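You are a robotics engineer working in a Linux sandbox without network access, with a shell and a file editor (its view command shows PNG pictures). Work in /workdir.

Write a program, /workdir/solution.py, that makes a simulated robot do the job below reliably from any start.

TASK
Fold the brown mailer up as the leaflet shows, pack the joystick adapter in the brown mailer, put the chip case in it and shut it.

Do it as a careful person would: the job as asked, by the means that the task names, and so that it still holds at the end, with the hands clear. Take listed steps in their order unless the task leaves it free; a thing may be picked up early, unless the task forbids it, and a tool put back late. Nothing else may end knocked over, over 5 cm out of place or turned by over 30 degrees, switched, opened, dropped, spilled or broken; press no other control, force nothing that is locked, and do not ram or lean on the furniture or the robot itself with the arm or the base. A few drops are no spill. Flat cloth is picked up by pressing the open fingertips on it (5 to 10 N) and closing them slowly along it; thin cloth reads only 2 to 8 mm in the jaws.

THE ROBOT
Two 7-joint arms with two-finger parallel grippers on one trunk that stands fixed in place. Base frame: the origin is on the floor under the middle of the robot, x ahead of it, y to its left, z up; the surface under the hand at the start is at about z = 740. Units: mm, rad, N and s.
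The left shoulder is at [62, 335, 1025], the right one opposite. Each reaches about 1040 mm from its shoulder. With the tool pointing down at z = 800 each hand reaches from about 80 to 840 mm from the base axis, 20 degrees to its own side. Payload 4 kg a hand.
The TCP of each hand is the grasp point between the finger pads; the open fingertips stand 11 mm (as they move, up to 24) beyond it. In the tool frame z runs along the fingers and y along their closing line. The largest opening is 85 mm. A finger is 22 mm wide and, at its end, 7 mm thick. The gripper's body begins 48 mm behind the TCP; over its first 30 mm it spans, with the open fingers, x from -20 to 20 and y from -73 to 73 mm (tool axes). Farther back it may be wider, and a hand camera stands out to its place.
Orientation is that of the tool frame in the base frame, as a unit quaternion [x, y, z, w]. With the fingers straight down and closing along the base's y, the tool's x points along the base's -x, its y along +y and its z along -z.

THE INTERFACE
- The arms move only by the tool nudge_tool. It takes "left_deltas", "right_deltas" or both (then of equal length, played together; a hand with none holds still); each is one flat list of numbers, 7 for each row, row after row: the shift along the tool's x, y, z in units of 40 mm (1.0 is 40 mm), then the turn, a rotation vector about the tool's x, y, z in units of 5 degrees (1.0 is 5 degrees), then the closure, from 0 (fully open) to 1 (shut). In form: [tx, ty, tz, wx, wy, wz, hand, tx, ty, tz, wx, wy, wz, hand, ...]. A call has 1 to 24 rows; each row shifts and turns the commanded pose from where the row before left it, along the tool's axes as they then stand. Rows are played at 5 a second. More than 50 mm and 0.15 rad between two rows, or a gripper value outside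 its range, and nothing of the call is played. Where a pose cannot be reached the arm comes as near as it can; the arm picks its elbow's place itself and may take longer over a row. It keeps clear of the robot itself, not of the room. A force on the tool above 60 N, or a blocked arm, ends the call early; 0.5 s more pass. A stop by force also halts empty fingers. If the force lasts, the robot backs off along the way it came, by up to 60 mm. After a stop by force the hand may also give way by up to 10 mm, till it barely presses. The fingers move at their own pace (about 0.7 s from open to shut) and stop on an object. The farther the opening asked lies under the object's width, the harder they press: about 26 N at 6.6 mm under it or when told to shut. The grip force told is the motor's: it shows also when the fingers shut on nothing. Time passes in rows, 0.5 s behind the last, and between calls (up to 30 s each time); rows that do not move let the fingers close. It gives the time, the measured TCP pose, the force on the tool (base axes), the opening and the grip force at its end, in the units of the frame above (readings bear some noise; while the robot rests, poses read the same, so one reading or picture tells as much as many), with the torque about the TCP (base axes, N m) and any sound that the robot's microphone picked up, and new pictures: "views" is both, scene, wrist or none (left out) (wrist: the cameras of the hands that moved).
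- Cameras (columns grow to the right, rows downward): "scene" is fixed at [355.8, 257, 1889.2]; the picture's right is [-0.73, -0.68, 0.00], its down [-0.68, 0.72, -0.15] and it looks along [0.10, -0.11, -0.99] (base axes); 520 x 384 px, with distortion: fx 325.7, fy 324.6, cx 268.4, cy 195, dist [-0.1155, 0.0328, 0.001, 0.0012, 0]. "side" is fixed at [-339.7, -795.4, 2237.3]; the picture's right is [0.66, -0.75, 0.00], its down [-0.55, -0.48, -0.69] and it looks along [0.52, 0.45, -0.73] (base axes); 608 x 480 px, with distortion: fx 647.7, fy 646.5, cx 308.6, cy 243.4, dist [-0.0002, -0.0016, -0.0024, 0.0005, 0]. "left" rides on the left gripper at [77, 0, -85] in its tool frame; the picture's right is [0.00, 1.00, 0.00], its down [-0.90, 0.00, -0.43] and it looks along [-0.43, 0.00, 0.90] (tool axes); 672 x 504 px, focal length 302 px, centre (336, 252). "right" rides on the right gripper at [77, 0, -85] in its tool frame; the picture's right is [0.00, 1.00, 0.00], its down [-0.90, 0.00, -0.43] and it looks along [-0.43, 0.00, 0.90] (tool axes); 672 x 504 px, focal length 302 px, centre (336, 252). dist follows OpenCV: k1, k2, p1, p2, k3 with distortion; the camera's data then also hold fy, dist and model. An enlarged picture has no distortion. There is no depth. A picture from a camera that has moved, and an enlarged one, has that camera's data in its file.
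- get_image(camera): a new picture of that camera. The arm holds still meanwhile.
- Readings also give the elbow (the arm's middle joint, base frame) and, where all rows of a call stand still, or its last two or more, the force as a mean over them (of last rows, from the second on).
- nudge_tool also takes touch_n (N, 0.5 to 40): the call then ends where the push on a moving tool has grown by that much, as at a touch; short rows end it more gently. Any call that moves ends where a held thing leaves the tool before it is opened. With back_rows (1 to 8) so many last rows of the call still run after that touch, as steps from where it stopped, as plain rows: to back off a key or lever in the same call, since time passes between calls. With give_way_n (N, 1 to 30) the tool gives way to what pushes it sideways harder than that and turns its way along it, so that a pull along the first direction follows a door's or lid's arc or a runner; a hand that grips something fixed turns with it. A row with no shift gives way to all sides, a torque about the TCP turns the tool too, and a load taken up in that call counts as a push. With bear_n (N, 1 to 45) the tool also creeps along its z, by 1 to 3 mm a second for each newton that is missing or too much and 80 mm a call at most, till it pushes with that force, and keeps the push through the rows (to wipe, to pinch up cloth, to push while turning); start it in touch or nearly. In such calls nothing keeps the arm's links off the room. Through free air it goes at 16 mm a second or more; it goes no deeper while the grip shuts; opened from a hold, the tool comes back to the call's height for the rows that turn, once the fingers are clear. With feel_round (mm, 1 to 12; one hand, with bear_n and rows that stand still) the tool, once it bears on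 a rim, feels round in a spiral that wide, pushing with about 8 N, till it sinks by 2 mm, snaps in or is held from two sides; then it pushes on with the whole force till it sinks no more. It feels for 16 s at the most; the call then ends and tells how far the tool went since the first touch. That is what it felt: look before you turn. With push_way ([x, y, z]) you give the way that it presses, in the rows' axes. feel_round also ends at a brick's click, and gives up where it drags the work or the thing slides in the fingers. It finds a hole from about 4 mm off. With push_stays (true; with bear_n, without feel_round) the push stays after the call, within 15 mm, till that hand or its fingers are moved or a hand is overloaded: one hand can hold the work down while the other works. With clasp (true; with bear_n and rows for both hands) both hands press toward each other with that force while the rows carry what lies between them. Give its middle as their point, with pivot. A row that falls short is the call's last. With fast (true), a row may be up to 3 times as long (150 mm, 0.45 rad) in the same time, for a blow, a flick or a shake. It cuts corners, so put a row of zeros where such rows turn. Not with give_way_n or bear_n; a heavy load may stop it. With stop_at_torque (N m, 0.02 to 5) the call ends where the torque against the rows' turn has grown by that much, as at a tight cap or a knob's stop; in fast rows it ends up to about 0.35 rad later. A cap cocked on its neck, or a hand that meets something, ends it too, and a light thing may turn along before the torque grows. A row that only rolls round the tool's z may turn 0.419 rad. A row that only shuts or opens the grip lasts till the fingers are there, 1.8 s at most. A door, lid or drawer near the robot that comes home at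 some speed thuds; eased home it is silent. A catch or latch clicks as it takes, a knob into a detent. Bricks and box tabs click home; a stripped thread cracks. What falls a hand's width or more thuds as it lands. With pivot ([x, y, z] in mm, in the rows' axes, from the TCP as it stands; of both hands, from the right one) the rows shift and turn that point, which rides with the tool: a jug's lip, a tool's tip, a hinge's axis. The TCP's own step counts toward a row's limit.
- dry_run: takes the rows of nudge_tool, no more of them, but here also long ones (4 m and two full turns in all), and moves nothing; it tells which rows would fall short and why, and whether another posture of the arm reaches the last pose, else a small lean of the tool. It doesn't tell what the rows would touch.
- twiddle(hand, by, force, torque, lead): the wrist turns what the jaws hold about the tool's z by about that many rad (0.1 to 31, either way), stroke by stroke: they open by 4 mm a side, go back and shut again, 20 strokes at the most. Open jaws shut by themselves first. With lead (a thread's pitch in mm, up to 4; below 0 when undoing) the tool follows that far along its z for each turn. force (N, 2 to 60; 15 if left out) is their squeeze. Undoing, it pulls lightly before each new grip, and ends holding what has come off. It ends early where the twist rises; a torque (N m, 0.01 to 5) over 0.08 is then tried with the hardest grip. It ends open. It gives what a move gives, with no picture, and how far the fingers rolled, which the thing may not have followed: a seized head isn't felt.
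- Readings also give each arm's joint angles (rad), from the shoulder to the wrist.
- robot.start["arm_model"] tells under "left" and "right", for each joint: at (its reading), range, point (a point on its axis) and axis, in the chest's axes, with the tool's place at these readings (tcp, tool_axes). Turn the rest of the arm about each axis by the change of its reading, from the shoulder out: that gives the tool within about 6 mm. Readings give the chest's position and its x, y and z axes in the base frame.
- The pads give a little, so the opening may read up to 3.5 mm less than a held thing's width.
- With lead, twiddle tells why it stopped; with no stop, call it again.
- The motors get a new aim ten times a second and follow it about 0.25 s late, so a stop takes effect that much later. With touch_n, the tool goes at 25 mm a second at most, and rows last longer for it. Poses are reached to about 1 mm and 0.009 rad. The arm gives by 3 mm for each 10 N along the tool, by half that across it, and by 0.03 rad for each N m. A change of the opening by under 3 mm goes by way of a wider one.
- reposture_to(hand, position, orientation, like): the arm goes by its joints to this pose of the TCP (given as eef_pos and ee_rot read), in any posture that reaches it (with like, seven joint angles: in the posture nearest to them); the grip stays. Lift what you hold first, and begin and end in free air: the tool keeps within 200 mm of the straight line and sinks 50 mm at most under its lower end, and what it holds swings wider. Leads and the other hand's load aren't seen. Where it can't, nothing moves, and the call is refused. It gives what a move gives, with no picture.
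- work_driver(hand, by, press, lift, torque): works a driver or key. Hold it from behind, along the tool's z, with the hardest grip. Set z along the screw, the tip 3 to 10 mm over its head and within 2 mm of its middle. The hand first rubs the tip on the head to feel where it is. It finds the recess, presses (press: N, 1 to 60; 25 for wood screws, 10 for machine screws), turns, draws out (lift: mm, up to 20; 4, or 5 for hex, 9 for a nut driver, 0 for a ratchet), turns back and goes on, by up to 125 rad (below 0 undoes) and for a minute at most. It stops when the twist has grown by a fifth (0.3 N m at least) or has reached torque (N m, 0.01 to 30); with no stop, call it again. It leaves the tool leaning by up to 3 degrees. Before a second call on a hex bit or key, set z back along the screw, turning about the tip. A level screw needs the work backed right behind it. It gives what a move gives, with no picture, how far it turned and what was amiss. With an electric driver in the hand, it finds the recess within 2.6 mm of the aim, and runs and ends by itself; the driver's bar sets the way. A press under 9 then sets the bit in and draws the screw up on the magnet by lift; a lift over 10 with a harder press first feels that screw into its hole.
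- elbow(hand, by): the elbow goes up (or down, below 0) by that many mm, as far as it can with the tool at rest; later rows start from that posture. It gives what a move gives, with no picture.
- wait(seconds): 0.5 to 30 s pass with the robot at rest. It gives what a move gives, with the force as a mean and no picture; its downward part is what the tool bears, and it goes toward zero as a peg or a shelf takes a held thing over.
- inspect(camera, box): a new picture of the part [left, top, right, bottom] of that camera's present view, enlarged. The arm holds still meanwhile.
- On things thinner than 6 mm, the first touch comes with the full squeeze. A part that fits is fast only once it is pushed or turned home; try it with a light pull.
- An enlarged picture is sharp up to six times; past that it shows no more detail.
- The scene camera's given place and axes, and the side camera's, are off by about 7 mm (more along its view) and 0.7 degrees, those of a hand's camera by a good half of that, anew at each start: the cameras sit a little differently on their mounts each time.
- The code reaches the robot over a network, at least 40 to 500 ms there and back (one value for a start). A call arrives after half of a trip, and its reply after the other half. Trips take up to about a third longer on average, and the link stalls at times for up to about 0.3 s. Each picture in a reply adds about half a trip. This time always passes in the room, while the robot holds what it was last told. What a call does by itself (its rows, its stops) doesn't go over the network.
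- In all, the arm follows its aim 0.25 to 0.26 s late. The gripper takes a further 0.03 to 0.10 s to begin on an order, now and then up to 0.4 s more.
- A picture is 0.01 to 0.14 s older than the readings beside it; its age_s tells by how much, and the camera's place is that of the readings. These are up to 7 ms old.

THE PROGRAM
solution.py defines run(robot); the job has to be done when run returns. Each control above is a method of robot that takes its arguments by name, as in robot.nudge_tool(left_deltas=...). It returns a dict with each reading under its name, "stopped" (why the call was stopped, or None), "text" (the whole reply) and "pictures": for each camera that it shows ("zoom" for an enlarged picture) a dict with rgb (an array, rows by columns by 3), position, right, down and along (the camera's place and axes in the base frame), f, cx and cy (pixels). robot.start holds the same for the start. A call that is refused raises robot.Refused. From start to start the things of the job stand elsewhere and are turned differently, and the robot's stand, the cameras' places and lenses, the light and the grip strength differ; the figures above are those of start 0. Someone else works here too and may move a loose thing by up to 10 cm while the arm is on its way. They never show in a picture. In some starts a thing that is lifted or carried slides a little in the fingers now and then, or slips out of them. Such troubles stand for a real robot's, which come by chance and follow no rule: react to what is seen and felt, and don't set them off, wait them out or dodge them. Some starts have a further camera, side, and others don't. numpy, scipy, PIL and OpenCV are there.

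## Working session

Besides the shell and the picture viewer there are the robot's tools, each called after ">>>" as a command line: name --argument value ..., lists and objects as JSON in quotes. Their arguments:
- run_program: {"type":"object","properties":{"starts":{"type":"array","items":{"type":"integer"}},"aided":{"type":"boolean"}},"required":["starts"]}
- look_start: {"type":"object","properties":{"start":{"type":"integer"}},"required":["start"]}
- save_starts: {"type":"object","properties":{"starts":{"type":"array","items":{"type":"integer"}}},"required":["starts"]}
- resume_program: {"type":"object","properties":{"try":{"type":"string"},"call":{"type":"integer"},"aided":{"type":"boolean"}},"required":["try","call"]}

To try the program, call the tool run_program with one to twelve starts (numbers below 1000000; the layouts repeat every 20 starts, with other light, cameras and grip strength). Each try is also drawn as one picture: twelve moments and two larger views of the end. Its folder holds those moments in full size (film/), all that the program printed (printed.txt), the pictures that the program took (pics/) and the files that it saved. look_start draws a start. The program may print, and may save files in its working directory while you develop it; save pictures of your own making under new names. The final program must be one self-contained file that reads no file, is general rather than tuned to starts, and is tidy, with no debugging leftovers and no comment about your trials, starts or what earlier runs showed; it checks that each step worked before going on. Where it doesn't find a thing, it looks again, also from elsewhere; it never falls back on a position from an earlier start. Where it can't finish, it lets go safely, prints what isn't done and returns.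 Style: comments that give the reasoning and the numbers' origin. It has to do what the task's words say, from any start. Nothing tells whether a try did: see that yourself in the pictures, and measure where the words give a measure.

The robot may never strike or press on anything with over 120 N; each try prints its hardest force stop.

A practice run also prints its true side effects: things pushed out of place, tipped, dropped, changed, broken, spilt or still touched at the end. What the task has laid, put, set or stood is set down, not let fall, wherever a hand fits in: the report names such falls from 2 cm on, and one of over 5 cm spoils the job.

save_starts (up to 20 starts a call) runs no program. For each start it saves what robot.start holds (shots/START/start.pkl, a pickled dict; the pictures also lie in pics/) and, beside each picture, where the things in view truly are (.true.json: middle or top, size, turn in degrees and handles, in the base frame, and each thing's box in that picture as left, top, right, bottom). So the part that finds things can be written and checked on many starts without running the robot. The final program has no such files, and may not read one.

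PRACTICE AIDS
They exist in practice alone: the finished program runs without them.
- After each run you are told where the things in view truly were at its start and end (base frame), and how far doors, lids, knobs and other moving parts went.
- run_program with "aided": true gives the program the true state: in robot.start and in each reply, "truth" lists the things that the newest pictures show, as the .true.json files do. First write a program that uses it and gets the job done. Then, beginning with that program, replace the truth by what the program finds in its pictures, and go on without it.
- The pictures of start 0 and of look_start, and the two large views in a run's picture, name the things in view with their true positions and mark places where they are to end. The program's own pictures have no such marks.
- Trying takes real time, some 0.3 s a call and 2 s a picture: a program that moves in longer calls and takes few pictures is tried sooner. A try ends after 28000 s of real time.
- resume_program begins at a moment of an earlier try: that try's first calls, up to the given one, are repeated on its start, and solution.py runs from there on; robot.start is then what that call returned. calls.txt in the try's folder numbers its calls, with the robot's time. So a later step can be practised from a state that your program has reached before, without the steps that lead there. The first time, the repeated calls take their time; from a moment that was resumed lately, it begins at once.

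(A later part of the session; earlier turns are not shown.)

```bash
cd /workdir && cat src/15_vision.py
```

```text
# ---------------------------------------------------------------- seeing
def gripper_lumps(pose):
    """The corners of a few convex lumps that enclose a hand, in the base frame."""
    half, tip = pose.width / 2, tip_reach(pose.width)

    def block(x, y, z):
        return [(a, b, c) for a in x for b in y for c in z]

    lumps = [block((-20, 20), (-41, 41), (-100, -50)), block((-56, 100), (-50, 50), (-330, -79))]
    for side in (1, -1):
        knuckle = block((-15, 15), (side * (half - 2), side * (half + 35)), (tip - 58, tip - 36))
        lumps.append(knuckle + block((-13, 13), (side * (half - 2), side * (half + 16)), (tip + 2,)))
        lumps.append(knuckle + block((-21, 21), (side * 6, side * 73), (-94, -58)))
    return [pose.tcp + np.array(lump) @ pose.axes.T for lump in lumps]


class Picture:
    """A camera's picture with its colours told apart. `red` and `yellow` are the logs of
    R/G and G/B, less those of the grey table, so that light and colour cast drop out."""

    def __init__(self, camera, data, grippers, mount, edge):
        self.camera = camera
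        self.given = np.array(data['position'], float), np.array([data[k] for k in ('right', 'down', 'along')], float)
        self.mounted(mount)
        self.focus, self.centre = vec(data['f'], data.get('fy', data['f'])), vec(data['cx'], data['cy']) - 0.5
        self.lens = data.get('dist', np.zeros(5))
        rgb = cv2.GaussianBlur(np.asarray(data['rgb'], np.float32), (0, 0), 0.8) + 4
        self.size = rgb.shape[:2]
        self.shown = np.ones(self.size, bool)
        for hand, pose in grippers.items():
            lumps = gripper_lumps(pose)
            if hand == camera:
                del lumps[1]           # the camera itself sits in this one
            self.shown &= ~self.cover(lumps)
        ratios = -np.diff(np.log(rgb), axis=2)
        greyish = self.shown & (rgb.max(2) < 254) & (rgb.min(2) > 50) & (abs(ratios - (0.02, 0.06)).max(2) < 0.13)
        white = np.median(ratios[greyish], 0) if greyish.any() else vec(0.02, 0.06)
        self.red, self.yellow = np.moveaxis(ratios - white, 2, 0).astype(np.float32)
        self.light = rgb.mean(2) / (np.median(rgb.mean(2)[greyish]) if greyish.any() else 150)
        # Card reads (0.17, 0.25), and deeper in shade; the adapter (0.07, 0.19); the floor is yellower still.
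        warmth = self.red + self.yellow
        self.card = self.shown & (abs(warmth - 0.48) < 0.23) & (abs(self.red - 0.75 * self.yellow + 0.01) < 0.05)
        self.plain = self.shown & (warmth < 0.22)
        # Dark card and the floor look much alike, so only card over the table is certain.
        self.surely_card = self.card & self.over_table(edge)
        self.brown = rgb[..., 0] - rgb[..., 2] * np.exp(white.sum())      # grows evenly with a pixel's share of card
        self.table = self.shown & (np.hypot(self.red, self.yellow) < 0.11) & (self.light > 0.45)

    def mounted(self, mount):
        """Corrects the given place by a shift (mm) and a turn (degrees) in the camera's own axes."""
        position, axes = self.given
        self.position = position + mount[:3] @ axes
        self.axes = Rotation.from_rotvec(np.radians(mount[3:])).as_matrix() @ axes

    def over_table(self, edge):
        """The pixels whose rays meet the table's plane behind its near edge."""
        pixels = np.stack(np.indices(self.size)[::-1], -1)
        rays = ((pixels - self.centre) / self.focus) @ self.axes[:2] + self.axes[2]
        return (rays[..., 2] < 0) & (rays[..., 0] * (self.position[2] - TABLE) > rays[..., 2] * (self.position[0] - edge))

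    def project(self, points):
        """Pixels (column, row); not a number for what is behind the camera or far out of view."""
        x, y, depth = np.moveaxis((points - self.position) @ self.axes.T, -1, 0)
        depth = np.where(depth > 0.15 * np.hypot(x, y), depth, np.nan)
        x, y = x / depth, y / depth
        k1, k2, p1, p2, _ = self.lens
        r2 = x * x + y * y
        radial = 1 + k1 * r2 + k2 * r2 * r2
        return self.centre + self.focus * np.stack([x * radial + 2 * p1 * x * y + p2 * (r2 + 2 * x * x),
                                                    y * radial + 2 * p2 * x * y + p1 * (r2 + 2 * y * y)], -1)

    def cover(self, lumps):
        """The pixels that these convex lumps fill."""
        mask = np.zeros(self.size, np.uint8)
        for lump in lumps:
            pixels = self.project(lump.reshape(-1, 3))
            pixels = np.clip(pixels[np.isfinite(pixels[:, 0])], -9000, 9000)
            if len(pixels) > 2:
                cv2.fillConvexPoly(mask, cv2.convexHull(np.round(pixels * 4).astype(np.int32)), 1, shift=2)
        return mask > 0

    @staticmethod
    def sample(layer, pixels):
        """A layer's values at a table of pixels; 0 outside the picture."""
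        pixels = np.nan_to_num(pixels, nan=-9).astype(np.float32)
        return cv2.remap(layer.astype(np.float32), pixels, None, cv2.INTER_LINEAR)

    def from_above(self, layer, height=0.0):
        """A layer as a map of the table (rows GRID_X, columns GRID_Y), true for things at `height`."""
        return self.sample(layer, self.project(GRID + (TABLE + height) * UP))

    def outline(self, box, reach):
        """Pairs the points on the outline that `box` would show with the nearest step from
        card to background, up to `reach` pixels across that outline. Returns which points
        found one, the outward directions, the steps' pixels, and how many could have found one."""
        rims = box.rims()
        points, ways = (np.concatenate(part) for part in zip(*rims))
        model = self.cover([lump for lump, _ in rims])
        faces = self.project(points)
        along = self.project(points[:, 0] + ways) - faces[:, 0]
        normal = along[:, ::-1] * (1, -1) / np.linalg.norm(along, axis=1, keepdims=True)
        index, outward, pixel = [], [], []
        for way in (normal, -normal):
            face = (((faces[:, 1] - faces[:, 0]) * way).sum(1) > 0).astype(int)
            spot = faces[np.arange(len(face)), face]
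            probe = spot[:, None] + way[:, None] * vec(-4, 2, 5)[:, None]
            inside, shown = self.sample(model, probe) > 0.5, self.sample(self.shown, probe) > 0.9
            keep = np.flatnonzero(inside[:, 0] & ~inside[:, 1:].any(1) & shown.all(1))
            index.append(2 * keep + face[keep])
            outward.append(way[keep])
            pixel.append(spot[keep])
        index, outward, pixel = map(np.concatenate, (index, outward, pixel))
        if not len(index):
            return index, outward, pixel, 0
        steps = np.arange(-reach - 4, reach + 5)
        probe = pixel[:, None] + outward[:, None] * steps[:, None]
        card, plain = self.sample(self.card, probe) > 0.5, self.sample(self.plain, probe) > 0.5
        brown = self.sample(self.brown, probe)
        falls = card[:, :-8] & card[:, 1:-7] & plain[:, 8:]
        middle = (brown[:, 2:-6] + brown[:, 7:-1]) / 2
        before, after = brown[:, 4:-4] - middle, brown[:, 5:-3] - middle
        falls &= (before >= 0) & (after < 0)
        offsets = np.where(falls, steps[4:-4] + before / np.maximum(before - after, 1e-6), np.inf)
        offset = offsets[np.arange(len(index)), abs(offsets).argmin(1)]
        found = np.isfinite(offset)
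        telling = found | plain[:, -1] | (self.sample(self.surely_card, probe)[:, -1] > 0.5)
        return index[found], outward[found], pixel[found] + outward[found] * offset[found, None], telling.sum()

    def mismatch(self, box):
        """How many pixels near the mailer contradict this shape of it."""
        model = self.cover([lump for lump, _ in box.rims()])
        return np.count_nonzero(model & self.plain) + np.count_nonzero(self.surely_card & ~model)


GRID_STEP = 2.5
GRID_X, GRID_Y = np.arange(100, 1000, GRID_STEP), np.arange(-750, 750, GRID_STEP)
GRID = np.stack(np.meshgrid(GRID_X, GRID_Y, [0.0], indexing='ij'), -1)[:, :, 0]
HAND_MOUNT = vec(4, 4, 10, 0.4, 0.4, 0.4)      # how far a hand camera may sit off its given place; a fixed one twice that


def fit_mailer(pictures, box, hinges=(), mounts=None, reaches=(24, 24, 12, 6, 3, 3)):
    """Fits the mailer's place, the folds named in `hinges`, and with `mounts` the cameras'
    mounts too, to its outline in the pictures. Returns the mailer and the share of the
    outline that lies where it should."""
    cameras = sorted({picture.camera for picture in pictures}) if mounts is not None else []
    start = np.r_[box.x, box.y, box.yaw, [box.folds[name] for name in hinges], np.zeros(6 * len(cameras))]
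    spread = np.r_[30, 30, 10, [10] * len(hinges), np.outer([1 if c in HANDS else 2 for c in cameras], HAND_MOUNT).ravel()]

    def shape(state):
        for camera, mount in zip(cameras, state[3 + len(hinges):].reshape(-1, 6)):
            mounts[camera] = mount
            for picture in pictures:
                if picture.camera == camera:
                    picture.mounted(mount)
        return Mailer(*state[:3], {**box.folds, **dict(zip(hinges, state[3:]))})

    def misses(state, pairs):
        points = np.concatenate([lump for lump, _ in shape(state).rims()]).reshape(-1, 3)
        return np.concatenate([((picture.project(points[index]) - pixel) * outward).sum(1)
                               for picture, (index, outward, pixel, _) in zip(pictures, pairs)])

    state = start.copy()
    for reach in reaches:
        now = shape(state)
        pairs = [picture.outline(now, reach) for picture in pictures]
        miss = misses(state, pairs)
        slopes = np.column_stack([(misses(state + 0.01 * step, pairs) - miss) * 100 for step in np.diag(spread)])
        change = np.zeros(len(state))
        for scale in np.geomspace(reach, max(reach / 6, 0.7), 5):
            # Neighbouring points err alike, so each counts as if it were good to 2 pixels only.
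            weight = 0.25 / (1 + ((miss + slopes @ change) / scale) ** 2) ** 2
            change = -np.linalg.solve(slopes.T @ (slopes * weight[:, None]) + np.eye(len(state)),
                                      slopes.T @ (weight * miss) + (state - start) / spread)
        state += change * spread
    good = np.count_nonzero(abs(misses(state, pairs)) < 2)
    return shape(state), good / max(sum(pair[3] for pair in pairs), 40)


def search_mailer(pictures, box, span, turning):
    """The places within `span` mm and `turning` degrees of `box` at which its panels cover
    the most card and the least background, best first."""
    rims = [lump[:, 1] for lump, _ in box.rims()]
    points = box.into(np.vstack([0.85 * lump[::5] + 0.15 * lump.mean(0) for lump in rims]))
    evidence = [cv2.blur(picture.surely_card - picture.plain.astype(np.float32), (5, 5)) for picture in pictures]

    def scores(places):
        c, s = cos(places[:, 2:]), sin(places[:, 2:])
        spots = np.stack([places[:, :1] + c * points[:, 0] - s * points[:, 1],
                          places[:, 1:2] + s * points[:, 0] + c * points[:, 1], TABLE + points[:, 2] + 0 * c], -1)
        return sum(picture.sample(layer, picture.project(spots)).sum(1) for picture, layer in zip(pictures, evidence))

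    def lattice(*ranges):
        return np.stack(np.meshgrid(*ranges), -1).reshape(-1, 3)

    shifts, step = np.arange(-span, span + 1, 25), vec(25, 25, 12)
    places = vec(box.x, box.y, box.yaw) + lattice(shifts, shifts, np.arange(-turning, turning + 1, 12))
    places = places[np.argsort(-np.concatenate([scores(part) for part in np.array_split(places, 20)]))[:12]]
    for _ in range(3):
        step /= 2
        around = places[:, None] + step * lattice(*[(-1, 0, 1)] * 3)
        places = around[np.arange(len(places)), scores(around.reshape(-1, 3)).reshape(len(places), -1).argmax(1)]
    found = []
    for place in places[np.argsort(-scores(places))]:
        if not any(other.near(Frame(*place), 25, 10) for other in found):
            found.append(Mailer(*place, box.folds))
    return found[:3]


def find_edge(pictures):
    """The x of the table's near edge, which runs across the robot's front: table begins
    there, after floor or the dark stand. None if too little of it is in view."""
    votes = 0
    for picture in pictures:
        table = picture.from_above(picture.table) > 0.5
        other = picture.from_above(picture.shown & ~picture.table & ((picture.yellow > 0.2) | (picture.light < 0.45))) > 0.5
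        begins = other[:-16] & other[6:-10] & table[10:-6] & table[16:]
        votes = votes + begins[:, abs(GRID_Y) < 500].sum(1) * (2 if picture.camera in HANDS else 1)
    votes = np.convolve(votes, (1, 2, 3, 2, 1), 'same') / 9 * GRID_STEP
    return GRID_X[votes.argmax() + 8] if votes.max() > 200 else None


def find_item(pictures, item, edge, tolerance=12):
    """The place of the patch that has the item's colour and comes nearest to its size, with
    the bearing of its short side; None if none is within `tolerance`. A map made for half
    the item's height shows its top and its foot equally far off, so the middle is true."""
    best = None
    for picture in pictures:
        patch = picture.from_above(picture.shown & item.colour(picture.red, picture.yellow), item.height / 2) > 0.5
        patch = (patch & (GRID_X > edge - 30)[:, None]).astype(np.uint8)
        _, labels, stats, _ = cv2.connectedComponentsWithStats(patch)
        patch &= stats[labels, cv2.CC_STAT_AREA] > 8
        # The label parts the colour; closing the gap makes one patch of it.
        closed = cv2.morphologyEx(patch, cv2.MORPH_CLOSE, cv2.getStructuringElement(cv2.MORPH_ELLIPSE, (19, 19)))
        for contour in cv2.findContours(closed, cv2.RETR_EXTERNAL, cv2.CHAIN_APPROX_NONE)[0]:
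            corners = cv2.boxPoints(cv2.minAreaRect(contour))[:, ::-1] * GRID_STEP + (GRID_X[0], GRID_Y[0])
            short, long = sorted((corners[1] - corners[0], corners[2] - corners[1]), key=np.linalg.norm)
            sizes = vec(np.linalg.norm(short), np.linalg.norm(long)) + GRID_STEP
            middle = corners.mean(0)
            slant = (middle - picture.position[:2]) / (picture.position[2] - TABLE)
            flanks = item.height * abs(np.array([short, long]) @ slant) / sizes
            error = abs(sizes - flanks - (item.width, item.length)).max()
            if error < tolerance:
                best, tolerance = Frame(*middle, np.degrees(np.arctan2(short[1], short[0]))), error
    return best


def find_room(pictures, side, edge):
    """A spot to put a thing aside: on bare table, near its edge, and beyond the 290 mm
    that the blank sweeps round the work place."""
    taken = np.any([picture.from_above(picture.shown & (np.hypot(picture.red, picture.yellow) > 0.25)) > 0.5
                    for picture in pictures], 0) & (GRID_X > edge + 15)[:, None]
    room = cv2.distanceTransform((~taken).astype(np.uint8), cv2.DIST_L2, 5) * GRID_STEP
    x, y = GRID[..., 0], side * GRID[..., 1]
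    cost = np.hypot(x - max(edge + 55, 340), y - 365) + 3 * np.maximum(70 - room, 0)
    cost[(x < max(edge + 50, 320)) | (y < 350)] = np.inf
    return Frame(*GRID.reshape(-1, 3)[cost.argmin(), :2], -90)


def mismatch(pictures, box):
    return sum(picture.mismatch(box) for picture in pictures)


def find_mailer(pictures, box, unsure=(), span=0):
    """The mailer, sought at `box` and then up to `span` mm round it; None if its outline
    is not there. The hinges in `unsure` may stand at any angle."""
    def refine(guess):
        fit, share = fit_mailer(pictures, guess, guess.loose())
        for name in 2 * list(unsure):
            angle = min(range(-30, 136, 15), key=lambda a: mismatch(pictures, fit.folded({name: a})))
            if mismatch(pictures, fit.folded({name: angle})) < mismatch(pictures, fit) - 300:      # more than blurred edges account for
                guess = guess.at(fit).folded({name: angle})
                fit, share = fit_mailer(pictures, guess, guess.loose())
        return fit, share

    fits = [refine(box)]
    if fits[0][1] < 0.7 and span:
        fits += [refine(guess) for guess in search_mailer(pictures, box, span, 48)]
    best, share = min(fits, key=lambda fit: mismatch(pictures, fit[0]))
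    return best if share > 0.55 else None


class Eyes:
    """Takes pictures, and knows how the cameras really sit on their mounts."""

    # x, y and camera bearing of the left hand; the right one mirrors it. Together they see the whole table.
    LOOKOUTS = ((500, 190, 40), (520, 180, -110), (600, 230, -35))

    def __init__(self, arms):
        self.arms, self.mounts = arms, {}
        self.edge = None       # the x of the table's near edge

    def picture(self, camera, data=None):
        data = data or self.arms.robot.get_image(camera=camera)['pictures'][camera]
        grippers = {hand: self.arms.pose(hand) for hand in HANDS}
        return Picture(camera, data, grippers, self.mounts.get(camera, np.zeros(6)), self.edge or 0)

    def pictures(self, *cameras):
        return [self.picture(camera) for camera in cameras]

    def look_around(self, sides=(1, -1)):
        """Pictures from one lookout after another, high over everything on the table."""
        hands = [HAND_OF[side] for side in sides]
        for x, y, camera in self.LOOKOUTS:
            self.arms.travel({hand: self.arms.transit(hand, ROOM.pose((x, side * y, 320), attitude(side * camera), OPEN), 300)
                              for side, hand in zip(sides, hands)})
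            yield self.pictures(*hands, 'scene')

    def find_blank(self, pictures, near=None):
        """The flat blank, `near` a place or anywhere on the table. Its known outline also corrects the cameras' mounts."""
        def guesses():
            if near:
                yield Mailer(near.x, near.y, near.yaw)
                yield from search_mailer(pictures, near, 125, 48)
            yield from search_mailer(pictures, Mailer(550, 50, 0), 350, 180)

        for guess in guesses():
            mounts = {}
            box, share = fit_mailer(pictures, guess, mounts=mounts)
            if share > 0.7:
                self.mounts.update(mounts)
                return box
        return None
```

```bash
cd /workdir && cat src/90_job.py src/50_items.py
```

```text
# ---------------------------------------------------------------- the job
class Job:
    """The steps of the job. Each starts from what was last seen, and returns whether it is seen to be done."""

    def __init__(self, robot):
        self.arms = Arms(robot)
        self.eyes = Eyes(self.arms)
        self.box = None
        self.places, self.sides = {}, {}       # for each item, where it was last seen and which hand packs it
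        self.holder = None                     # the side of the hand that pinches the front wall
        self.unsure = []                       # hinges that were worked on since the last look
        self.rooms = {}                        # on each side, a spot to put an item aside
        self.attempt = 0

    def steps(self):
        return [('find the blank and the things to pack', self.survey),
                ('clear the work place', self.clear_place),
                ('bring the blank to the work place', self.bring_blank),
                ('fold up the back wall', self.back_wall),
                ('fold up the front wall', self.front_wall),
                ('fold in the left ears', lambda: self.ears(1, -60)),
                ('fold in the right ears', lambda: self.ears(-1, -10)),
                ('stand the back wall upright', self.square_up),
                ('roll and lock the right side wall', lambda: self.side_wall(-1, -10)),
                ('roll and lock the left side wall', lambda: self.side_wall(1, -130)),
                ('pack the joystick adapter', lambda: self.pack(ADAPTER)),
                ('pack the chip case', lambda: self.pack(CHIP_CASE)),
                ('fold the tuck flap', self.tuck_flap),
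                ('fold in the left wing', lambda: self.wing(1, -130)),
                ('fold in the right wing', lambda: self.wing(-1, -10)),
                ('shut the lid', self.lid)]

    def carry_out(self, step):
        for attempt in range(4):
            self.attempt = attempt
            try:
                if step():
                    return
            except Setback as setback:
                print('Trying again:', setback)
                self.let_everything_go()
                self.seek_mailer()
        raise Trouble('it did not work in four tries')

    def let_everything_go(self):
        """The holder goes last, so that the box stays put while the other hand backs out.
        A second round frees a hand to which the other was in the way."""
        for side in 2 * sorted(HAND_OF, key=lambda side: side == self.holder):
            hand = HAND_OF[side]
            with suppress(Setback):
                if holds_item(self.arms, hand) and self.eyes.edge:
                    now = self.arms.aim[hand]
                    set_down(self.arms, hand, ROOM, vec(*now.tip[:2], 0), now.axes)
                self.arms.withdraw(hand)
        self.holder = None

    # ---- looking
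    def survey(self):
        start = [self.eyes.picture(*shown) for shown in self.arms.robot.start['pictures'].items() if shown[0] != 'side']
        # The left hand may start so near the wall that its camera has no room to swing round.
        now = self.arms.aim['left']
        self.arms.travel({'left': [now.shifted(vec(0, min(260 - now.tip[1], 0), 0))]})
        for pictures in chain([start], self.eyes.look_around()):
            self.box = self.box or self.eyes.find_blank(pictures)
            self.eyes.edge = self.eyes.edge or find_edge(pictures)
            for item in (ADAPTER, CHIP_CASE):
                self.places[item] = self.places.get(item) or self.eyes.edge and find_item(pictures, item, self.eyes.edge)
            if self.box and all(self.places.values()):
                self.sides = dict(zip(sorted(self.places, key=lambda item: self.places[item].y), (-1, 1)))
                self.rooms = {side: find_room(pictures, side, self.eyes.edge) for side in HAND_OF}
                return True
        raise Trouble('not all of them are to be seen')

    def expect(self, folds):
        self.box, self.unsure = self.box.folded(folds), self.unsure + list(folds)

    def see(self, pictures):
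        box = find_mailer(pictures, self.box, self.unsure, 100)
        if box is None:
            raise Setback('the mailer is not as it should be')
        self.box, self.unsure = box, []

    def seek_mailer(self):
        for pictures in self.eyes.look_around():
            box = find_mailer(pictures, self.box, self.unsure, 200) if self.box else None
            if box:
                self.box, self.unsure = box, []
                return
        raise Trouble('the mailer is not to be seen')

    def watch(self, side):
        """Looks at the box from two heights at one end."""
        hand = HAND_OF[side]
        self.arms.go(hand, rest_pose(self.box, side), 100)
        pictures = self.eyes.pictures(hand)
        self.arms.travel({hand: [high_pose(self.box, side)]})
        pictures += self.eyes.pictures(hand)
        self.arms.travel({hand: [rest_pose(self.box, side)]})
        self.see(pictures)

    def watch_front(self):
        """Looks at the long walls from two places before the front."""
        pictures = []
        for spot, camera in (((-110, -170, 210), 215), ((-12, -150, 170), 180)):
            self.arms.go('left', self.box.pose(spot, attitude(camera, -90, 15), OPEN), 50)
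            pictures += self.eyes.pictures('left')
        self.see(pictures)

    def seek_item(self, item):
        """Looks from where the hand is, then from higher up, then from the lookouts. An item
        that has slipped may lie on its side; at last a glimpse of a part of it will do."""
        side = self.sides[item]
        hand, seen = HAND_OF[side], []

        def views():
            yield self.eyes.pictures(hand)
            now = self.arms.aim[hand]
            self.arms.travel({hand: [now.shifted(max(TABLE + 190 - now.tip[2], 20) * UP, 70)]})
            yield self.eyes.pictures(hand, 'scene')
            yield from self.eyes.look_around([side])

        for pictures in views():
            seen += pictures
            place = find_item(pictures, item, self.eyes.edge) or find_item(pictures[:1], item.on_its_side(), self.eyes.edge, 7)
            if place:
                break
        self.places[item] = place or find_item(seen, item, self.eyes.edge, 30)
        if not self.places[item]:
            raise Trouble('the %s is not to be seen' % item.name)
        return self.places[item]

    # ---- handling
    def release(self):
        if self.holder:
            let_go(self.arms, self.box, self.holder)
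        self.holder = None

    def present(self, side, y):
        """The other hand takes the front wall and brings the box to `y`, for this side's hand to
        work on. The farther that hand has to lean out, the farther the box moves away from it."""
        arms, goal = self.arms, end_place(self.eyes.edge, y)
        if self.holder == -side and pinches_card(arms, -side) and self.box.near(goal, 7, 2.5):
            return
        for _ in range(3):
            self.release()
            clear = end_place(self.eyes.edge, side * max(side * self.box.y, side * y))
            arms.go(HAND_OF[side], rest_pose(clear, side), 100)
            take_wall(arms, self.box, -side)
            self.holder = -side
            if not (pinches_card(arms, -side) and carry(arms, self.box, -side, goal)):
                break
            self.box = self.box.at(goal)
            self.watch(side)
            if self.box.near(goal, 7, 2.5):            # else the wall has slid in the jaws
                arms.set_elbow(HAND_OF[side], 50 + 20 * side)
                return
        raise Setback('the front wall is not held')

    def is_inside(self, item):
        return (abs(self.box.into(self.places[item].origin)[:2]) < (80, 52)).all()

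    def pick_up(self, item):
        """Looks once more from just above the item, since someone may have moved it meanwhile."""
        arms, hand = self.arms, HAND_OF[self.sides[item]]
        for _ in range(8):
            aim = self.places[item]
            hover = holding(ROOM, vec(aim.x, aim.y, 45), item_axes(hand, aim), 70)
            arms.go(hand, hover, 120 if np.linalg.norm(hover.tip - arms.aim[hand].tip) > 60 else 0)
            place = self.seek_item(item)
            off = Rotation.from_matrix(arms.aim[hand].axes.T @ item_axes(hand, place)).as_rotvec(degrees=True)
            if (np.linalg.norm(arms.aim[hand].tip - hover.tip) > 10 or not place.near(aim, 25)
                    or np.hypot(*off[:2]) > 15 or abs(wrap(2 * off[2])) > 40):
                continue
            if np.linalg.norm(way_in(hand, place)) > 1:
                self.places[item] = draw_in(arms, hand, item, place)
            elif grasp(arms, hand, place):
                return
        raise Trouble('the %s cannot be picked up' % item.name)

    # ---- the steps
    def clear_place(self):
        for item, side in self.sides.items():
            if side * self.places[item].y < (250 if side > 0 else 335):
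                self.pick_up(item)
                if not put_aside(self.arms, side, self.rooms[side]):
                    self.arms.withdraw(HAND_OF[side])
                self.seek_item(item)
                if side * self.places[item].y < 335:
                    return False
        return True

    def bring_blank(self):
        """Ends with two looks from each hand at the whole blank, which fix their cameras' mounts to a millimetre."""
        for _ in range(8):
            self.box = slide_blank(self.arms, self.eyes, self.box)
            pictures = self.eyes.pictures(*HANDS)
            self.box = self.eyes.find_blank(pictures, self.box) or self.box
            if self.box.near(work_place(self.eyes.edge), 20, 4):
                break
        else:
            return False
        for camera, height in ((40, 190), (-110, 250)):
            views = {hand: ROOM.pose((self.box.x, self.box.y - 50 + side * 165, height), attitude(side * camera), OPEN)
                     for side, hand in HAND_OF.items()}
            self.arms.travel({hand: self.arms.transit(hand, view, 150) for hand, view in views.items()})
            pictures += self.eyes.pictures(*HANDS)
        seen = self.eyes.find_blank(pictures, self.box)
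        if seen is None:
            raise Setback('the blank is not at the work place')
        self.box = seen
        return seen.near(work_place(self.eyes.edge), 25, 5)

    def back_wall(self):
        box = self.box
        # An ear's foot rests on the side wall's panel, which bends it back.
        self.expect({'back': 90})
        self.box = self.box.folded({'lid': -10, 'tuck': 8, ('ear', 1, 1): -26, ('ear', -1, 1): -26})
        raise_lid(self.arms, box)
        crease_back_wall(self.arms, box)
        self.watch_front()
        return self.box.folds['back'] > 70

    def front_wall(self):
        box = self.box
        self.expect({'front': 90})
        self.box = self.box.folded({('ear', 1, -1): -18, ('ear', -1, -1): -18})
        fold_front_wall(self.arms, box)
        self.watch_front()
        return self.box.folds['front'] > 75

    def ears(self, side, y):
        self.present(side, y)
        ears = [('ear', side, end) for end in (1, -1)]
        for ear in ears:
            if self.box.folds[ear] < 60:
                self.expect({ear: 88})
                fold_ear(self.arms, self.box, side, ear[2])
        self.watch(side)
        return all(self.box.folds[ear] >= 60 for ear in ears)

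    def square_up(self):
        if self.box.folds['back'] < 85:
            self.present(-1, -10)
            right_back_wall(self.arms, self.box, -1, 5 * self.attempt)
            self.expect({'back': 90})
            self.watch(-1)
        return self.box.folds['back'] > 83

    def side_wall(self, side, y):
        self.present(side, y)
        arms, box = self.arms, self.box
        self.expect({('outer', side): 90, ('top', side): 82, ('inner', side): 98})
        self.box = self.box.folded({'front': 90, ('ear', side, 1): 90, ('ear', side, -1): 90})
        if box.folds['outer', side] < 25:
            raise_side(arms, box, side)
        if box.folds['outer', side] < 75:
            roll_side(arms, box, side)
        else:
            arms.go(HAND_OF[side], end_pose(box, side, (82, 95), -4, 40, 0), 100)
        clicked = lock_side(arms, box, side)
        self.watch(side)
        # Unlocked, it would spring open; so one that stands after a second squeeze holds too.
        return self.box.folds['outer', side] >= 75 and (clicked or self.attempt > 0)

    def pack(self, item):
        side = self.sides[item]
        self.release()
        if not self.is_inside(item):
            self.pick_up(item)
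            if lay_in(self.arms, self.box, side):
                self.places[item] = Frame(*self.box.out((side * 30, 2, 0))[:2], self.box.yaw)
            else:
                self.arms.withdraw(HAND_OF[side])
                self.seek_item(item)
        packed = self.is_inside(item)
        self.watch(side)
        return packed

    def tuck_flap(self):
        self.present(1, -130)
        box = self.box
        self.expect({'tuck': 57})
        crease_tuck(self.arms, box)
        self.watch(1)
        return self.box.folds['tuck'] > 40

    def wing(self, side, y):
        self.present(side, y)
        self.expect({('wing', side): 88})
        crease_wing(self.arms, self.box, side)
        self.watch(side)
        return self.box.folds['wing', side] > 72

    def lid(self):
        self.release()
        self.watch(-1)
        box = self.box
        self.expect({'lid': 90, 'tuck': 90})
        shut_lid(self.arms, box, -1)
        self.arms.go('left', rest_pose(box, 1), 100)
        self.watch(-1)
        return elevation_of(self.box) < 12


def run(robot):
    job = Job(robot)
    steps = job.steps()
    try:
        while steps:
            job.carry_out(steps[0][1])
            del steps[0]
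        print('The mailer is folded, packed and shut.')
    except (Trouble, Setback, robot.Refused) as trouble:
        print('Stopped: %s. Not done: %s.' % (trouble, '; '.join(name for name, _ in steps)))
        with suppress(robot.Refused):
            job.let_everything_go()


# ---------------------------------------------------------------- the contents
class Item:
    """A thing to pack: its size, and a test for its colour on a picture's `red` and `yellow`."""

    def __init__(self, name, width, length, height, colour):
        self.name, self.width, self.length, self.height, self.colour = name, width, length, height, colour

    def on_its_side(self):
        return Item(self.name, self.height, self.length, self.width, self.colour)


ADAPTER = Item('joystick adapter', 42, 73, 17,        # tan; its grey plug does not count
               lambda red, yellow: (abs(yellow - 0.19) < 0.06) & (abs(red - 0.69 * yellow + 0.065) < 0.038))
CHIP_CASE = Item('chip case', 38, 76, 16,             # pink
                 lambda red, yellow: red - 0.69 * np.maximum(yellow, 0) > 0.13)
GRASP = 29.5           # TCP over an item's underside: the pads then hold its upper 10 mm
LOW = 22.0             # items are carried low where they can be, so that a slip does no harm


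def holds_item(arms, hand):
    return arms.aim[hand].width == 0 and arms.pose(hand).width > 12


def holding(frame, spot, axes, width, rows=None):
    """The hand round an item whose underside has its middle at `spot`."""
    return frame.pose(spot + axes[:, 2] * (tip_reach(width) - GRASP), axes, width, rows=rows)


def way_in(hand, place):
    """The shift that brings an item to where the upright hand can take it: within 680 mm
    of the shoulder, and a hand's breadth from the wall at the table's left end."""
    away = vec(place.x, min(place.y, 380)) - SHOULDER[hand]
    return SHOULDER[hand] + away * min(1, 680 / np.linalg.norm(away)) - (place.x, place.y)


def item_axes(hand, place):
    """Fingers down and closing across the item, in the roll that suits the wrist. At an
    item too far out the hand leans inward, with its camera on that side."""
    shift = way_in(hand, place)
    if np.linalg.norm(shift) > 1:
        return attitude(1.7 * EASY_ROLL[hand], np.degrees(np.arctan2(shift[1], shift[0])), 22)
    return attitude(EASY_ROLL[hand] + wrap(2 * (place.yaw + 90 - EASY_ROLL[hand])) / 2)


def draw_in(arms, hand, item, place):
    """Presses the shut fingertips on the item and draws it inward; the rubber grips
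    better than the table. Returns where it should be then."""
    shift, axes = way_in(hand, place), item_axes(hand, place)
    shift = vec(*shift, 0) * (1 + 45 / np.linalg.norm(shift))
    touch = ROOM.pose((place.x, place.y, item.height + 3), axes, 0)
    arms.move({hand: [touch.shifted(25 * UP, rows=4), touch.shifted(rows=3), touch.pressing(-12 * UP, rows=2)]})
    arms.press(hand, 12)
    end = arms.aim[hand].shifted(shift)
    arms.move({hand: [end, end.shifted(rows=2), end.shifted(15 * UP, rows=2), end.shifted(50 * UP)]}, step=12)
    return Frame(place.x + shift[0], place.y + shift[1], place.yaw)


def grasp(arms, hand, place):
    """Returns whether the item is in the jaws, lifted a little."""
    camera = Arms.split(arms.aim[hand].axes)[0]
    axes = attitude(camera + wrap(2 * (place.yaw + 90 - camera)) / 2)

    def at(height, width, rows=None):
        return holding(ROOM, vec(place.x, place.y, height), axes, width, rows)

    arms.move({hand: [at(25, 70), at(4, 70, 2), at(0, 70, 2), at(0, 0, 1), at(0, 0, 4)]})
    if 12 < arms.pose(hand).width < 48 and arms.move({hand: [at(LOW, 0, 3)]}, carrying=True) and holds_item(arms, hand):
        return True
    arms.move({hand: [arms.aim[hand].shifted(width=70, rows=3), at(45, 70)]})
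    return False


def set_down(arms, hand, frame, spot, axes):
    """Lowers the item till it touches, since it may have slid in the fingers, and lets go.
    Returns whether it was still held at the bottom."""
    width = arms.pose(hand).width + 5
    arms.move({hand: [holding(frame, spot - 5 * UP, axes, 0)]}, step=2, carrying=True, touch_n=2.5)
    held = holds_item(arms, hand)
    here = frame.into(arms.pose(hand).tcp + GRASP * frame.axes @ axes[:, 2])
    here[2] = max(here[2], spot[2])
    arms.move({hand: [holding(frame, here, axes, 0, 1), holding(frame, here, axes, width, 1),
                      holding(frame, here, axes, width, 2), holding(frame, here - 85 * axes[:, 2], axes, width, 5)]})
    return held


def put_aside(arms, side, spot):
    """Carries the held item toward the table's edge first and then along it, which keeps it off the clothes."""
    hand, axes = HAND_OF[side], attitude(spot.yaw + 90)
    corner = vec(spot.x, side * max(side * arms.aim[hand].tip[1], 200), LOW)
    path = arms.transit(hand, holding(ROOM, corner, axes, 0), 0)
    path += [holding(ROOM, vec(spot.x, spot.y, height), axes, 0) for height in (LOW, 12)]
    return (arms.move({hand: path}, carrying=True) and holds_item(arms, hand)
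            and set_down(arms, hand, ROOM, vec(spot.x, spot.y, 0), axes))


def lay_in(arms, box, side):
    """Lays the held item across the box, 30 mm to the hand's own side of the middle: the
    knuckles then just clear the side wall, helped by a lean, and the fingers the other item.
    Returns whether the item was still held at the bottom."""
    hand, axes = HAND_OF[side], attitude(-90, 90 + 90 * side, 4)

    def at(u, v, height, rows=None):
        return holding(box, vec(side * u, v, height), axes, 0, rows)

    path = arms.transit(hand, at(185, -22, LOW), 0) + [at(170, -22, 85), at(24, -20, 85), at(24, 0, 68, 2),
                                                      at(26, 2, 28, 3), at(30, 2, 22, 2), at(30, 2, 22, 1)]
    laid = (arms.move({hand: path}, carrying=True) and holds_item(arms, hand)
            and set_down(arms, hand, box, vec(side * 30, 2, CARD), axes))
    if laid:
        arms.move({hand: [holding(box, vec(side * 40, -25, 95), axes, arms.aim[hand].width)]})
    return laid
```

```bash
cd /workdir && cat src/20_blank.py src/35_sides.py
```

```text
# ---------------------------------------------------------------- the flat blank
NOOK = (141.5, 57.5)   # the inside corner between an ear and a side wall
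WORK_YAW = -180.0      # lid to the right: there both hands can lean as far as the long walls need


def work_place(edge):
    """Where the long walls are folded: the nooks on the table, the rest short of the leaflet."""
    return Frame(np.clip(450, edge + 170, edge + 200), -10, WORK_YAW)


def farthest(edge, yaw):
    """How far ahead the blank may lie: the leaflet stands at the back of the table, 440 mm behind its edge."""
    return edge + 425 - (OUTLINE @ (cos(yaw), -sin(yaw))).max()


def peg(box, nook, roll, clear=0.3, height=-2.0):
    """The outer finger of the open jaws standing in one of the four nooks, its pad on the
    ear's edge and its side on the side wall's. A lean of 4 degrees keeps the other
    finger off the card. It is aimed under the table top, or it might pass over the card."""
    axes = attitude(90 * roll, 90 - 90 * nook[0], 4)
    return box.pose((*(nook * (NOOK + vec(0, 11) + clear)), height), axes, OPEN, np.sign(axes[0, 1]) * nook[0])


def pegs_fit(box, nook, edge):
    """Whether the left hand can stand on the table in this nook and the right one opposite."""
    left, right = (box.out((*(side * nook * (121, 69)), 0))[:2] for side in (1, -1))
    spans = [np.linalg.norm(spot - SHOULDER[hand]) for hand, spot in zip(HANDS, (left, right))]
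    nearest = box.x - abs((box.axes @ (*(nook * (145, 69)), 0))[0])
    return (left[1] - right[1] > 25 and nearest > max(edge + 15, 235)
            and 270 < min(spans) and max(spans) < 700)


def slide_route(box, nook, edge):
    """Places of the blank for as long as this hold lasts: straight to the middle of the
    table, then round, the way that does not swing the lid over the robot."""
    goal, yaw = work_place(edge), wrap(box.yaw + 90) - 90
    route = [Frame(box.x, box.y, yaw)]
    for angle in np.linspace(yaw, goal.yaw, int(abs(yaw - goal.yaw) / 5) + 2):
        places = [Frame(x, goal.y, angle) for x in np.arange(farthest(edge, angle), edge + 65, -5)]
        places = [place for place in places if pegs_fit(place, nook, edge)]
        if not places or not pegs_fit(box, nook, edge):
            break
        route.append(min(places, key=lambda place: abs(place.x - goal.x)))
    return route


def best_nook(box, edge):
    """The route that gets the blank farthest round, and the left hand's nook for it."""
    goal = work_place(edge)
    routes = [(slide_route(box, vec(u, v), edge), vec(u, v)) for u in (-1, 1) for v in (-1, 1)]
    route, nook = min(routes, key=lambda r: (len(r[0]) < 2, abs(r[0][-1].yaw - goal.yaw), abs(r[0][-1].x - goal.x)))
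    if len(route) < 2:
        raise Trouble('the blank lies out of reach')
    return route, nook


def slide_blank(arms, eyes, box):
    """Cages the blank between two fingers in opposite nooks and carries it toward the
    work place. Returns where it should be then."""
    route, nook = best_nook(box, eyes.edge)
    first, last = route[0], route[-1]
    middle = (first.yaw + last.yaw) / 2
    nooks = dict(zip(HANDS, (nook, -nook)))
    # Each wrist is rolled so that it passes its easiest angle halfway through the turn.
    roll = {hand: 1 if abs(wrap(middle + 90 - EASY_ROLL[hand])) < 90 else -1 for hand in HANDS}
    bearing = {hand: EASY_ROLL[hand] + wrap(middle + 90 * roll[hand] - EASY_ROLL[hand]) + first.yaw - middle
               for hand in HANDS}

    def pegs(place, *how, rows=None):
        return {hand: peg(place, nooks[hand], roll[hand], *how).shifted(rows=rows) for hand in HANDS}

    arms.travel({hand: arms.transit(hand, pose, 130, bearing[hand]) for hand, pose in pegs(first, 9, 90).items()})
    for hand in HANDS:
        arms.set_elbow(hand, 40)
    # Someone may have moved it meanwhile.
    seen = eyes.find_blank(eyes.pictures(*HANDS), box)
    if seen is None:
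        raise Setback('the blank is not under the hands')
    if not seen.near(first, 30, 8):
        return seen
    first = Frame(seen.x, seen.y, first.yaw + wrap(seen.yaw - first.yaw))
    steps = [pegs(first, 9, 40), pegs(first, 9, 8), pegs(first, 9, rows=3), pegs(first, rows=3)]
    for before, place in zip([first] + route[1:], route[1:] + [last]):
        steps.append(pegs(place, rows=int(np.hypot(place.x - before.x, place.y - before.y) / 20) + 1))
    steps += [pegs(last, 5, rows=2), pegs(last, 5, 40, rows=2), pegs(last, 5, 170)]
    arms.move({hand: [step[hand] for step in steps] for hand in HANDS})
    return box.at(last)


# ---------------------------------------------------------------- the long walls (step 2 of the leaflet)
OVERFOLD = 152.0       # a crease held for 12 s keeps six tenths of its fold, so this leaves a wall upright


def hold_floor(arms, hand, box, spot, axes, height, force=25):
    """A path that pins the blank with the shut fingertips. The aim lies under the card by
    what the arm gives at that force, so the hold lasts while the other hand works."""
    sag = abs(axes[2, 0]) * 11 + abs(axes[2, 1]) * 5     # the lowest corner of the leaning tips
    touch = box.pose((*spot, CARD + sag), axes, 0)
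    above = touch.shifted(10 * UP)
    return arms.transit(hand, above, height) + [above, touch.shifted(rows=2), touch.pressing(-force * UP, rows=3)]


def panel_point(side, across, angle, radius, clear=0.0):
    """A point `clear` behind the outer face of the front (side -1) or back (+1) wall."""
    off = CARD / 2 + clear
    return vec(across, side * (WALL_V + radius * cos(angle) + off * sin(angle)),
               CARD / 2 + radius * sin(angle) - off * cos(angle))


def kink_flap(arms, hand, box, side, across, hinge, length):
    """Gives a flat flap a lasting kink, so that a finger fits under its edge: the outer pad
    bears on the edge, and friction carries the edge up by 32 degrees, of which 10 stay.
    The crease resists with about 4.5 N. If the push is gone at the top, the pad has slipped."""
    axes, width = attitude(180, 90 * side, 7), 40
    pad, way = np.sign(axes[1, 1] * side), list(axes.T @ vec(0, -side, 0))

    def at(point, rows=None):
        return box.pose(point, axes, width, pad, rows)

    edge = vec(across, side * (hinge + length + 4), -1.5)
    for force in (13, 16, 19):
        arms.move({hand: [at(edge + 9 * UP), at(edge, 3), at(edge, 1)]})
        arms.move({hand: [at(edge, 12)]}, bear_n=force, push_way=way)
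        first = box.into(arms.aim[hand].tip + arms.aim[hand].axes[:, 1] * pad * width / 2)
        arc = [at(first + length * vec(0, side * (cos(a) - 1), sin(a)), 1) for a in np.linspace(3.2, 32, 10)]
        arms.move({hand: arc + arc[-1:] * 2}, bear_n=force, push_way=way)
        held = side * (arms.force(hand) @ box.axes[:, 1]) > 0.4 * force
        arms.move({hand: [at(edge + vec(0, side * 12, 33))]})
        if held:
            return
    raise Setback('the edge of the flap slips off the finger')


def wedge_under(box, side, across, reach, width):
    """A path that slides the leaning outer pad under a kinked edge at `reach`."""
    axes = attitude(180, 90 * side, 45)
    pad = np.sign(axes[1, 1] * side)
    return [box.pose((across, side * (reach + out), up), axes, width, pad, rows)
            for out, up, rows in ((12, 20, None), (12, 4.5, 2), (-8, 4.5, 3))]


def set_crease(arms, hand, box, side, goal):
    """Makes up for what the arm gives short of `goal`, and stays there while the crease sets."""
    normal = box.axes @ vec(0, side * sin(OVERFOLD), -cos(OVERFOLD))
    for _ in range(3):
        lag = normal * (normal @ (goal.tip - arms.pose(hand).tip))
        if np.linalg.norm(lag) < 1.2 or np.linalg.norm(arms.force(hand)) > 35:
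            break
        aim = arms.aim[hand].shifted(1.3 * lag, rows=2)
        arms.move({hand: [aim, aim]})
    arms.wait(12)


def raise_lid(arms, box):
    """Swings back wall and lid up as one, by the lid's far end, so that they stay half raised."""
    holder, hand = 'left', 'right'
    length, wedge = LID_END - WALL_V, wedge_under(box, 1, 0, LID_END, 60)
    if box.folds['back'] < 8:
        hover = box.pose((0, LID_END - 16, 30), attitude(180, 90, 7), 40)
        arms.move({holder: hold_floor(arms, holder, box, (0, 165), attitude(-90, -90, 30), 60),
                   hand: arms.transit(hand, hover, 60)})
        arms.press(holder, 28)
        kink_flap(arms, hand, box, 1, 0, LID_V + LID, LID_END - LID_V - LID)
        arms.move({holder: [arms.aim[holder].shifted(35 * UP)], hand: wedge[:1]})
    else:
        arms.go(hand, wedge[0], 260)
    # The holder leans well away, since the lid comes down toward it.
    arms.move({holder: hold_floor(arms, holder, box, (0, -35), attitude(-90, -90, 40), 25)})
    arms.press(holder, 28)
    pad = np.sign(attitude(180)[1, 1])
    path = [box.pose(panel_point(1, 0, a, length - np.interp(a, (0, 20), (12, 30))),
                     attitude(180, 90, np.interp(a, (50, 115), (45, 0))),
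                     np.interp(a, (55, 75), (60, 35)), pad, 2 if a < 30 else None)
            for a in [4, 9] + list(range(15, 116, 10))]
    arms.move({hand: wedge[1:] + path[:4]})
    arms.move({hand: path[4:] + path[-1:]})
    # Back with the panel till it rests, then off its end.
    arms.move({hand: path[-2:4:-1] + [box.pose(panel_point(1, 0, 45, length + 25), attitude(180, 90, 50), 35, pad)]})


def crease_back_wall(arms, box):
    hand = 'right'

    def at(angle, radius=45, lean=28, out=0):
        clear = 11 * abs(cos(angle + lean - 90))       # the tips' upper corner touches
        return box.pose(panel_point(1, 0, angle, radius, clear + out), attitude(90, 90, lean), 0)

    # The shut tips slide down the rising lid to the wall; the lean keeps the gripper's body off it.
    way = [(50, 195, 45), (60, 180, 45), (70, 150, 42), (80, 125, 36), (90, 100, 28), (100, 80, 22),
           (110, 60, 20), (125, 45, 20), (135, 45, 24), (140,), (145,), (149,), (OVERFOLD,), (OVERFOLD,)]
    arms.move({hand: [box.pose((0, 250, 170), attitude(135, 90, 45), 0), at(*way[0], out=25)]})
    arms.move({hand: [at(*step) for step in way]}, step=15)
    set_crease(arms, hand, box, 1, at(OVERFOLD))
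    arms.move({hand: [at(a) for a in (145, 135, 120, 105, 90)] + [at(90, out=25)]}, step=15)
    arms.move({hand: [arms.aim[hand].shifted(box.axes @ vec(0, 30, 200))]})


def fold_front_wall(arms, box):
    holder, hand, across = 'right', 'left', -12        # beside the thumb notch
    arms.go(hand, box.pose((across, -WALL_V - WALL - 10, 40), attitude(180, -90, 7), 40), 50)
    arms.set_elbow(hand, 120)
    # The holder leans along the box, out of the worker's way, and comes down clear of the lid.
    axes = attitude(-90, 0, 38)
    arms.go(holder, box.pose((5, -5, 30), axes, 0), 265)
    arms.move({holder: hold_floor(arms, holder, box, (5, 14), axes, 10)})
    arms.press(holder, 28)
    if box.folds['front'] < 8:
        kink_flap(arms, hand, box, -1, across, WALL_V, WALL)
    axes = attitude(180, -90, 45)
    path = [box.pose(panel_point(-1, across, a, 47), axes, np.interp(a, (45, 55), (40, 26)), np.sign(-axes[1, 1]))
            for a in list(range(20, 141, 10)) + [145, 149, OVERFOLD, OVERFOLD]]
    arms.move({hand: wedge_under(box, -1, across, WALL_V + WALL, 40) + path[:3]})
    arms.move({hand: path[3:]})
    set_crease(arms, hand, box, -1, path[-1])
    arms.move({hand: path[-3:5:-1] + [path[6].shifted(40 * UP - box.axes @ vec(0, 30, 0))]})
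    arms.move({holder: [arms.aim[holder].shifted(box.axes @ vec(0, -25, 90))]})


# ---------------------------------------------------------------- the ends (steps 3 to 5)
# From here on the lid is toward the robot, which keeps the wrists off their stops. The
# left hand works on the end at +u (side 1), the right hand on that at -u (side -1).
GRIP_U = 45.0          # where a hand pinches the front wall, on its own side


def end_place(edge, y):
    return Frame(np.clip(480, edge + 80, edge + 240), y, 90)


def outward(side, lean, swing=0):
    """Tool axes leaning out over one end of the box, with the camera away from the lid;
    `swing` turns the whole toward the front."""
    return attitude(-90 - side * swing, 90 - side * (90 + swing), lean)


def rest_pose(box, side):
    """Off the box's end and before its front, where the camera sees the feet of both walls."""
    return box.pose((side * 190, -70, 130), outward(side, 20), 0)


def high_pose(box, side):
    """Where the camera sees the lid from its side."""
    return box.pose((side * 180, 20, 250), outward(side, 20), OPEN)


def grip_pose(box, side, width, height=28, rows=None):
    """At the front wall, with the camera outward to leave room for the other hand."""
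    return box.pose((side * GRIP_U, -WALL_V, height), attitude(90 - 90 * side), width, rows=rows)


def take_wall(arms, box, side):
    hand = HAND_OF[side]
    arms.go(hand, grip_pose(box, side, 34, 80), 110)
    arms.move({hand: [grip_pose(box, side, 34, rows=3), grip_pose(box, side, 34), grip_pose(box, side, 0),
                      grip_pose(box, side, 0, rows=3)]})


def let_go(arms, box, side):
    """Off the front wall and out to the hand's own side."""
    arms.move({HAND_OF[side]: [grip_pose(box, side, 30, rows=1), grip_pose(box, side, 30, rows=2),
                               grip_pose(box, side, 30, 90), rest_pose(box, side)]})


def carry(arms, box, side, goal):
    """Drags the box over the table by its front wall. Returns whether that is still in the jaws."""
    turned = wrap(goal.yaw - box.yaw)
    count = int(max(abs(turned) / 6, np.hypot(goal.x - box.x, goal.y - box.y) / 20)) + 1
    places = [Frame(box.x + (goal.x - box.x) * s, box.y + (goal.y - box.y) * s, box.yaw + turned * s)
              for s in np.arange(1, count + 1) / count]
    path = [grip_pose(place, side, 0, 29) for place in places] + [grip_pose(goal, side, 0, rows=2)]
    return arms.move({HAND_OF[side]: path}, carrying=True) and pinches_card(arms, side)


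def pinches_card(arms, side):
    return abs(arms.pose(HAND_OF[side]).width - CARD) < 1.8


def ear_pose(box, side, end, angle, out=0, up=0):
    """The shut tips behind the front (end -1) or back (+1) ear. At the back they lean far
    out to pass under the lid's wing, and push low, since nothing holds that wall upright."""
    if end > 0:
        late = np.interp(angle, (60, 140), (0, 1))
        axes, height, radius = outward(side, 45 + 10 * late, 12 * late), 14 + 6 * late, 42 - 4 * late
    else:
        axes, height, radius = outward(side, 35), 30, 36
    along, normal = vec(side * cos(angle), -end * sin(angle), 0), vec(side * sin(angle), end * cos(angle), 0)
    tips = 11 * abs(normal @ axes[:, 0]) + 5 * abs(normal @ axes[:, 1])
    point = vec(side * EAR_U, end * WALL_V, height + up) + along * radius + normal * (CARD / 2 + tips + out)
    return box.pose(point, axes, 0)


def fold_ear(arms, box, side, end):
    """A quick fold keeps a little over half its angle; the back wall gives, so its ear needs more."""
    hand, fold = HAND_OF[side], 172 if end > 0 else 165
    start = ear_pose(box, side, end, -30, 20)
    path = [ear_pose(box, side, end, a) for a in list(range(-30, fold - 10, 12)) + [fold - 5, fold]]
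    arms.go(hand, start.shifted(box.axes @ vec(side * 55, 0, 30)), 50)
    arms.move({hand: [start] + path + [path[-1].shifted(rows=4)]})
    arms.move({hand: path[-3:9:-2] + [ear_pose(box, side, end, 85, 10), ear_pose(box, side, end, 85, 75, 30)]})


def right_back_wall(arms, box, side, further=0):
    """Folding its ears leaves the back wall leaning out; a push on the lid's wing stands it up."""
    def at(u, v, rows=None):
        return box.pose((side * u, v, 128), outward(side, 45), 0, rows=rows)

    arms.travel({HAND_OF[side]: [at(175, 0), at(175, 135)]})
    arms.move({HAND_OF[side]: [at(108, 135), at(108, 95), at(108, 68 - further, 4), at(108, 68 - further, 2),
                               at(108, 85), at(175, 85)]})


FOOT, TOP = vec(93.3, CARD / 2), vec(88, 62.5)       # a side wall's hinges, as (distance from the middle, height)


def end_pose(box, side, point, lean, width, finger=1, rows=None):
    """The end of the outer (finger 1) or inner (-1) pad, or the middle (0), at `point` of the box's long section."""
    axes = outward(side, lean)
    return box.pose((side * point[0], 0, point[1]), axes, width, finger * side * np.sign(axes[0, 1]), rows)


def behind(hinge, angle, radius):
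    """The point on the outer face of a panel that stands at `angle` on `hinge`."""
    return hinge + radius * vec(cos(angle), sin(angle)) + CARD / 2 * vec(sin(angle), -cos(angle))


def raise_side(arms, box, side):
    """Raises one end of the blank against the ears and creases it over their top."""
    hand, holder = HAND_OF[side], HAND_OF[-side]

    def at(*where, **how):
        return end_pose(box, side, *where, **how)

    # The holder tips the blank about its far end, so that a finger fits under the near one.
    far_end = 95 if box.folds['outer', -side] > 45 else 219
    grip = arms.aim[holder]
    tip, pivot = turn(box.axes[:, 1], -side * np.degrees(23 / (219 + far_end))), box.out((-side * far_end, 0, 0))
    arms.go(hand, at((236, 25), 45, 50), 50)
    arms.move({holder: [Pose(pivot + tip @ (grip.tip - pivot), tip @ grip.axes, 0, 3)]})
    arms.move({hand: [at((236, 8), 45, 50, rows=2), at((206, 8), 45, 50, rows=3),
                      at(behind(FOOT, 12, 106), 45, 50, rows=2)]})
    up = [at(behind(FOOT, a, 106), 45, np.interp(a, (50, 70), (50, 30))) for a in range(20, 91, 10)]
    over = [at(behind(TOP, a, 44), np.interp(a, (120, 200), (45, 25)), 30) for a in range(105, 201, 12)]
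    arms.move({hand: up + over + over[-1:], holder: [grip.shifted(rows=3)]})
    arms.move({hand: over[-2:3:-1] + [at((75, 112), 45, 30), at((120, 118), 48, 30), at((160, 125), 48, 30)]})


def roll_side(arms, box, side):
    """Rolls the raised end down inside: the inner finger pushes, and the outer one follows to prop the outer wall."""
    hand = HAND_OF[side]
    path = [end_pose(box, side, point, 48, 60, -1) for point in ((165, 100), (150, 92), (125, 98), (100, 102), (75, 100))]
    for angle, radius, height in ((140, 45, 48), (160, 45, 44), (180, 45, 40), (195, 44, 36), (210, 43, 33),
                                  (225, 41, 31), (238, 38, 31)):
        outer = vec(95.5, height)
        span = behind(TOP, angle, radius) - outer
        path.append(end_pose(box, side, outer, np.degrees(np.arctan2(span[1], -span[0])), np.linalg.norm(span), rows=2))
    arms.travel({hand: path[:1]})
    arms.move({hand: path[1:8]}, step=15)
    arms.move({hand: path[8:]})


def lock_side(arms, box, side):
    """Squeezes the double wall and drags its two tabs into their slots. Returns whether both clicked."""
    hand, before = HAND_OF[side], arms.clicks

    def hold(point, lean, width, rows):
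        """Goes there in so many rows, and gives the fingers two more."""
        return [end_pose(box, side, point, lean, width, 0, count) for count in (rows, 2)]

    for attempt in range(3):
        arms.move({hand: hold((84, 32), -4, 25, 2)})
        arms.move({hand: hold((86, 33), -4, 0, 2)})
        # The tabs must ride up on the floor; where they jam, a lean takes the pad's friction off them.
        if arms.pose(hand).width > 12:
            arms.move({hand: hold((88, 35), 12, 0, 4)})
        arms.move({hand: hold((90, 33), 0, 0, 3)})
        # An eased grip slides down the outer wall and drags the inner one along.
        eased = max(arms.pose(hand).width - 3 - attempt, 3.5)
        arms.move({hand: hold((90, 33), 0, eased, 1) + hold((90, 12), 0, eased, 8)})
        if arms.clicks >= before + 2:
            break
    arms.move({hand: hold((90, 24), 0, 30, 1) + [end_pose(box, side, (90, 95), 0, 30, 0, 3)]})
    return arms.clicks >= before + 2
```

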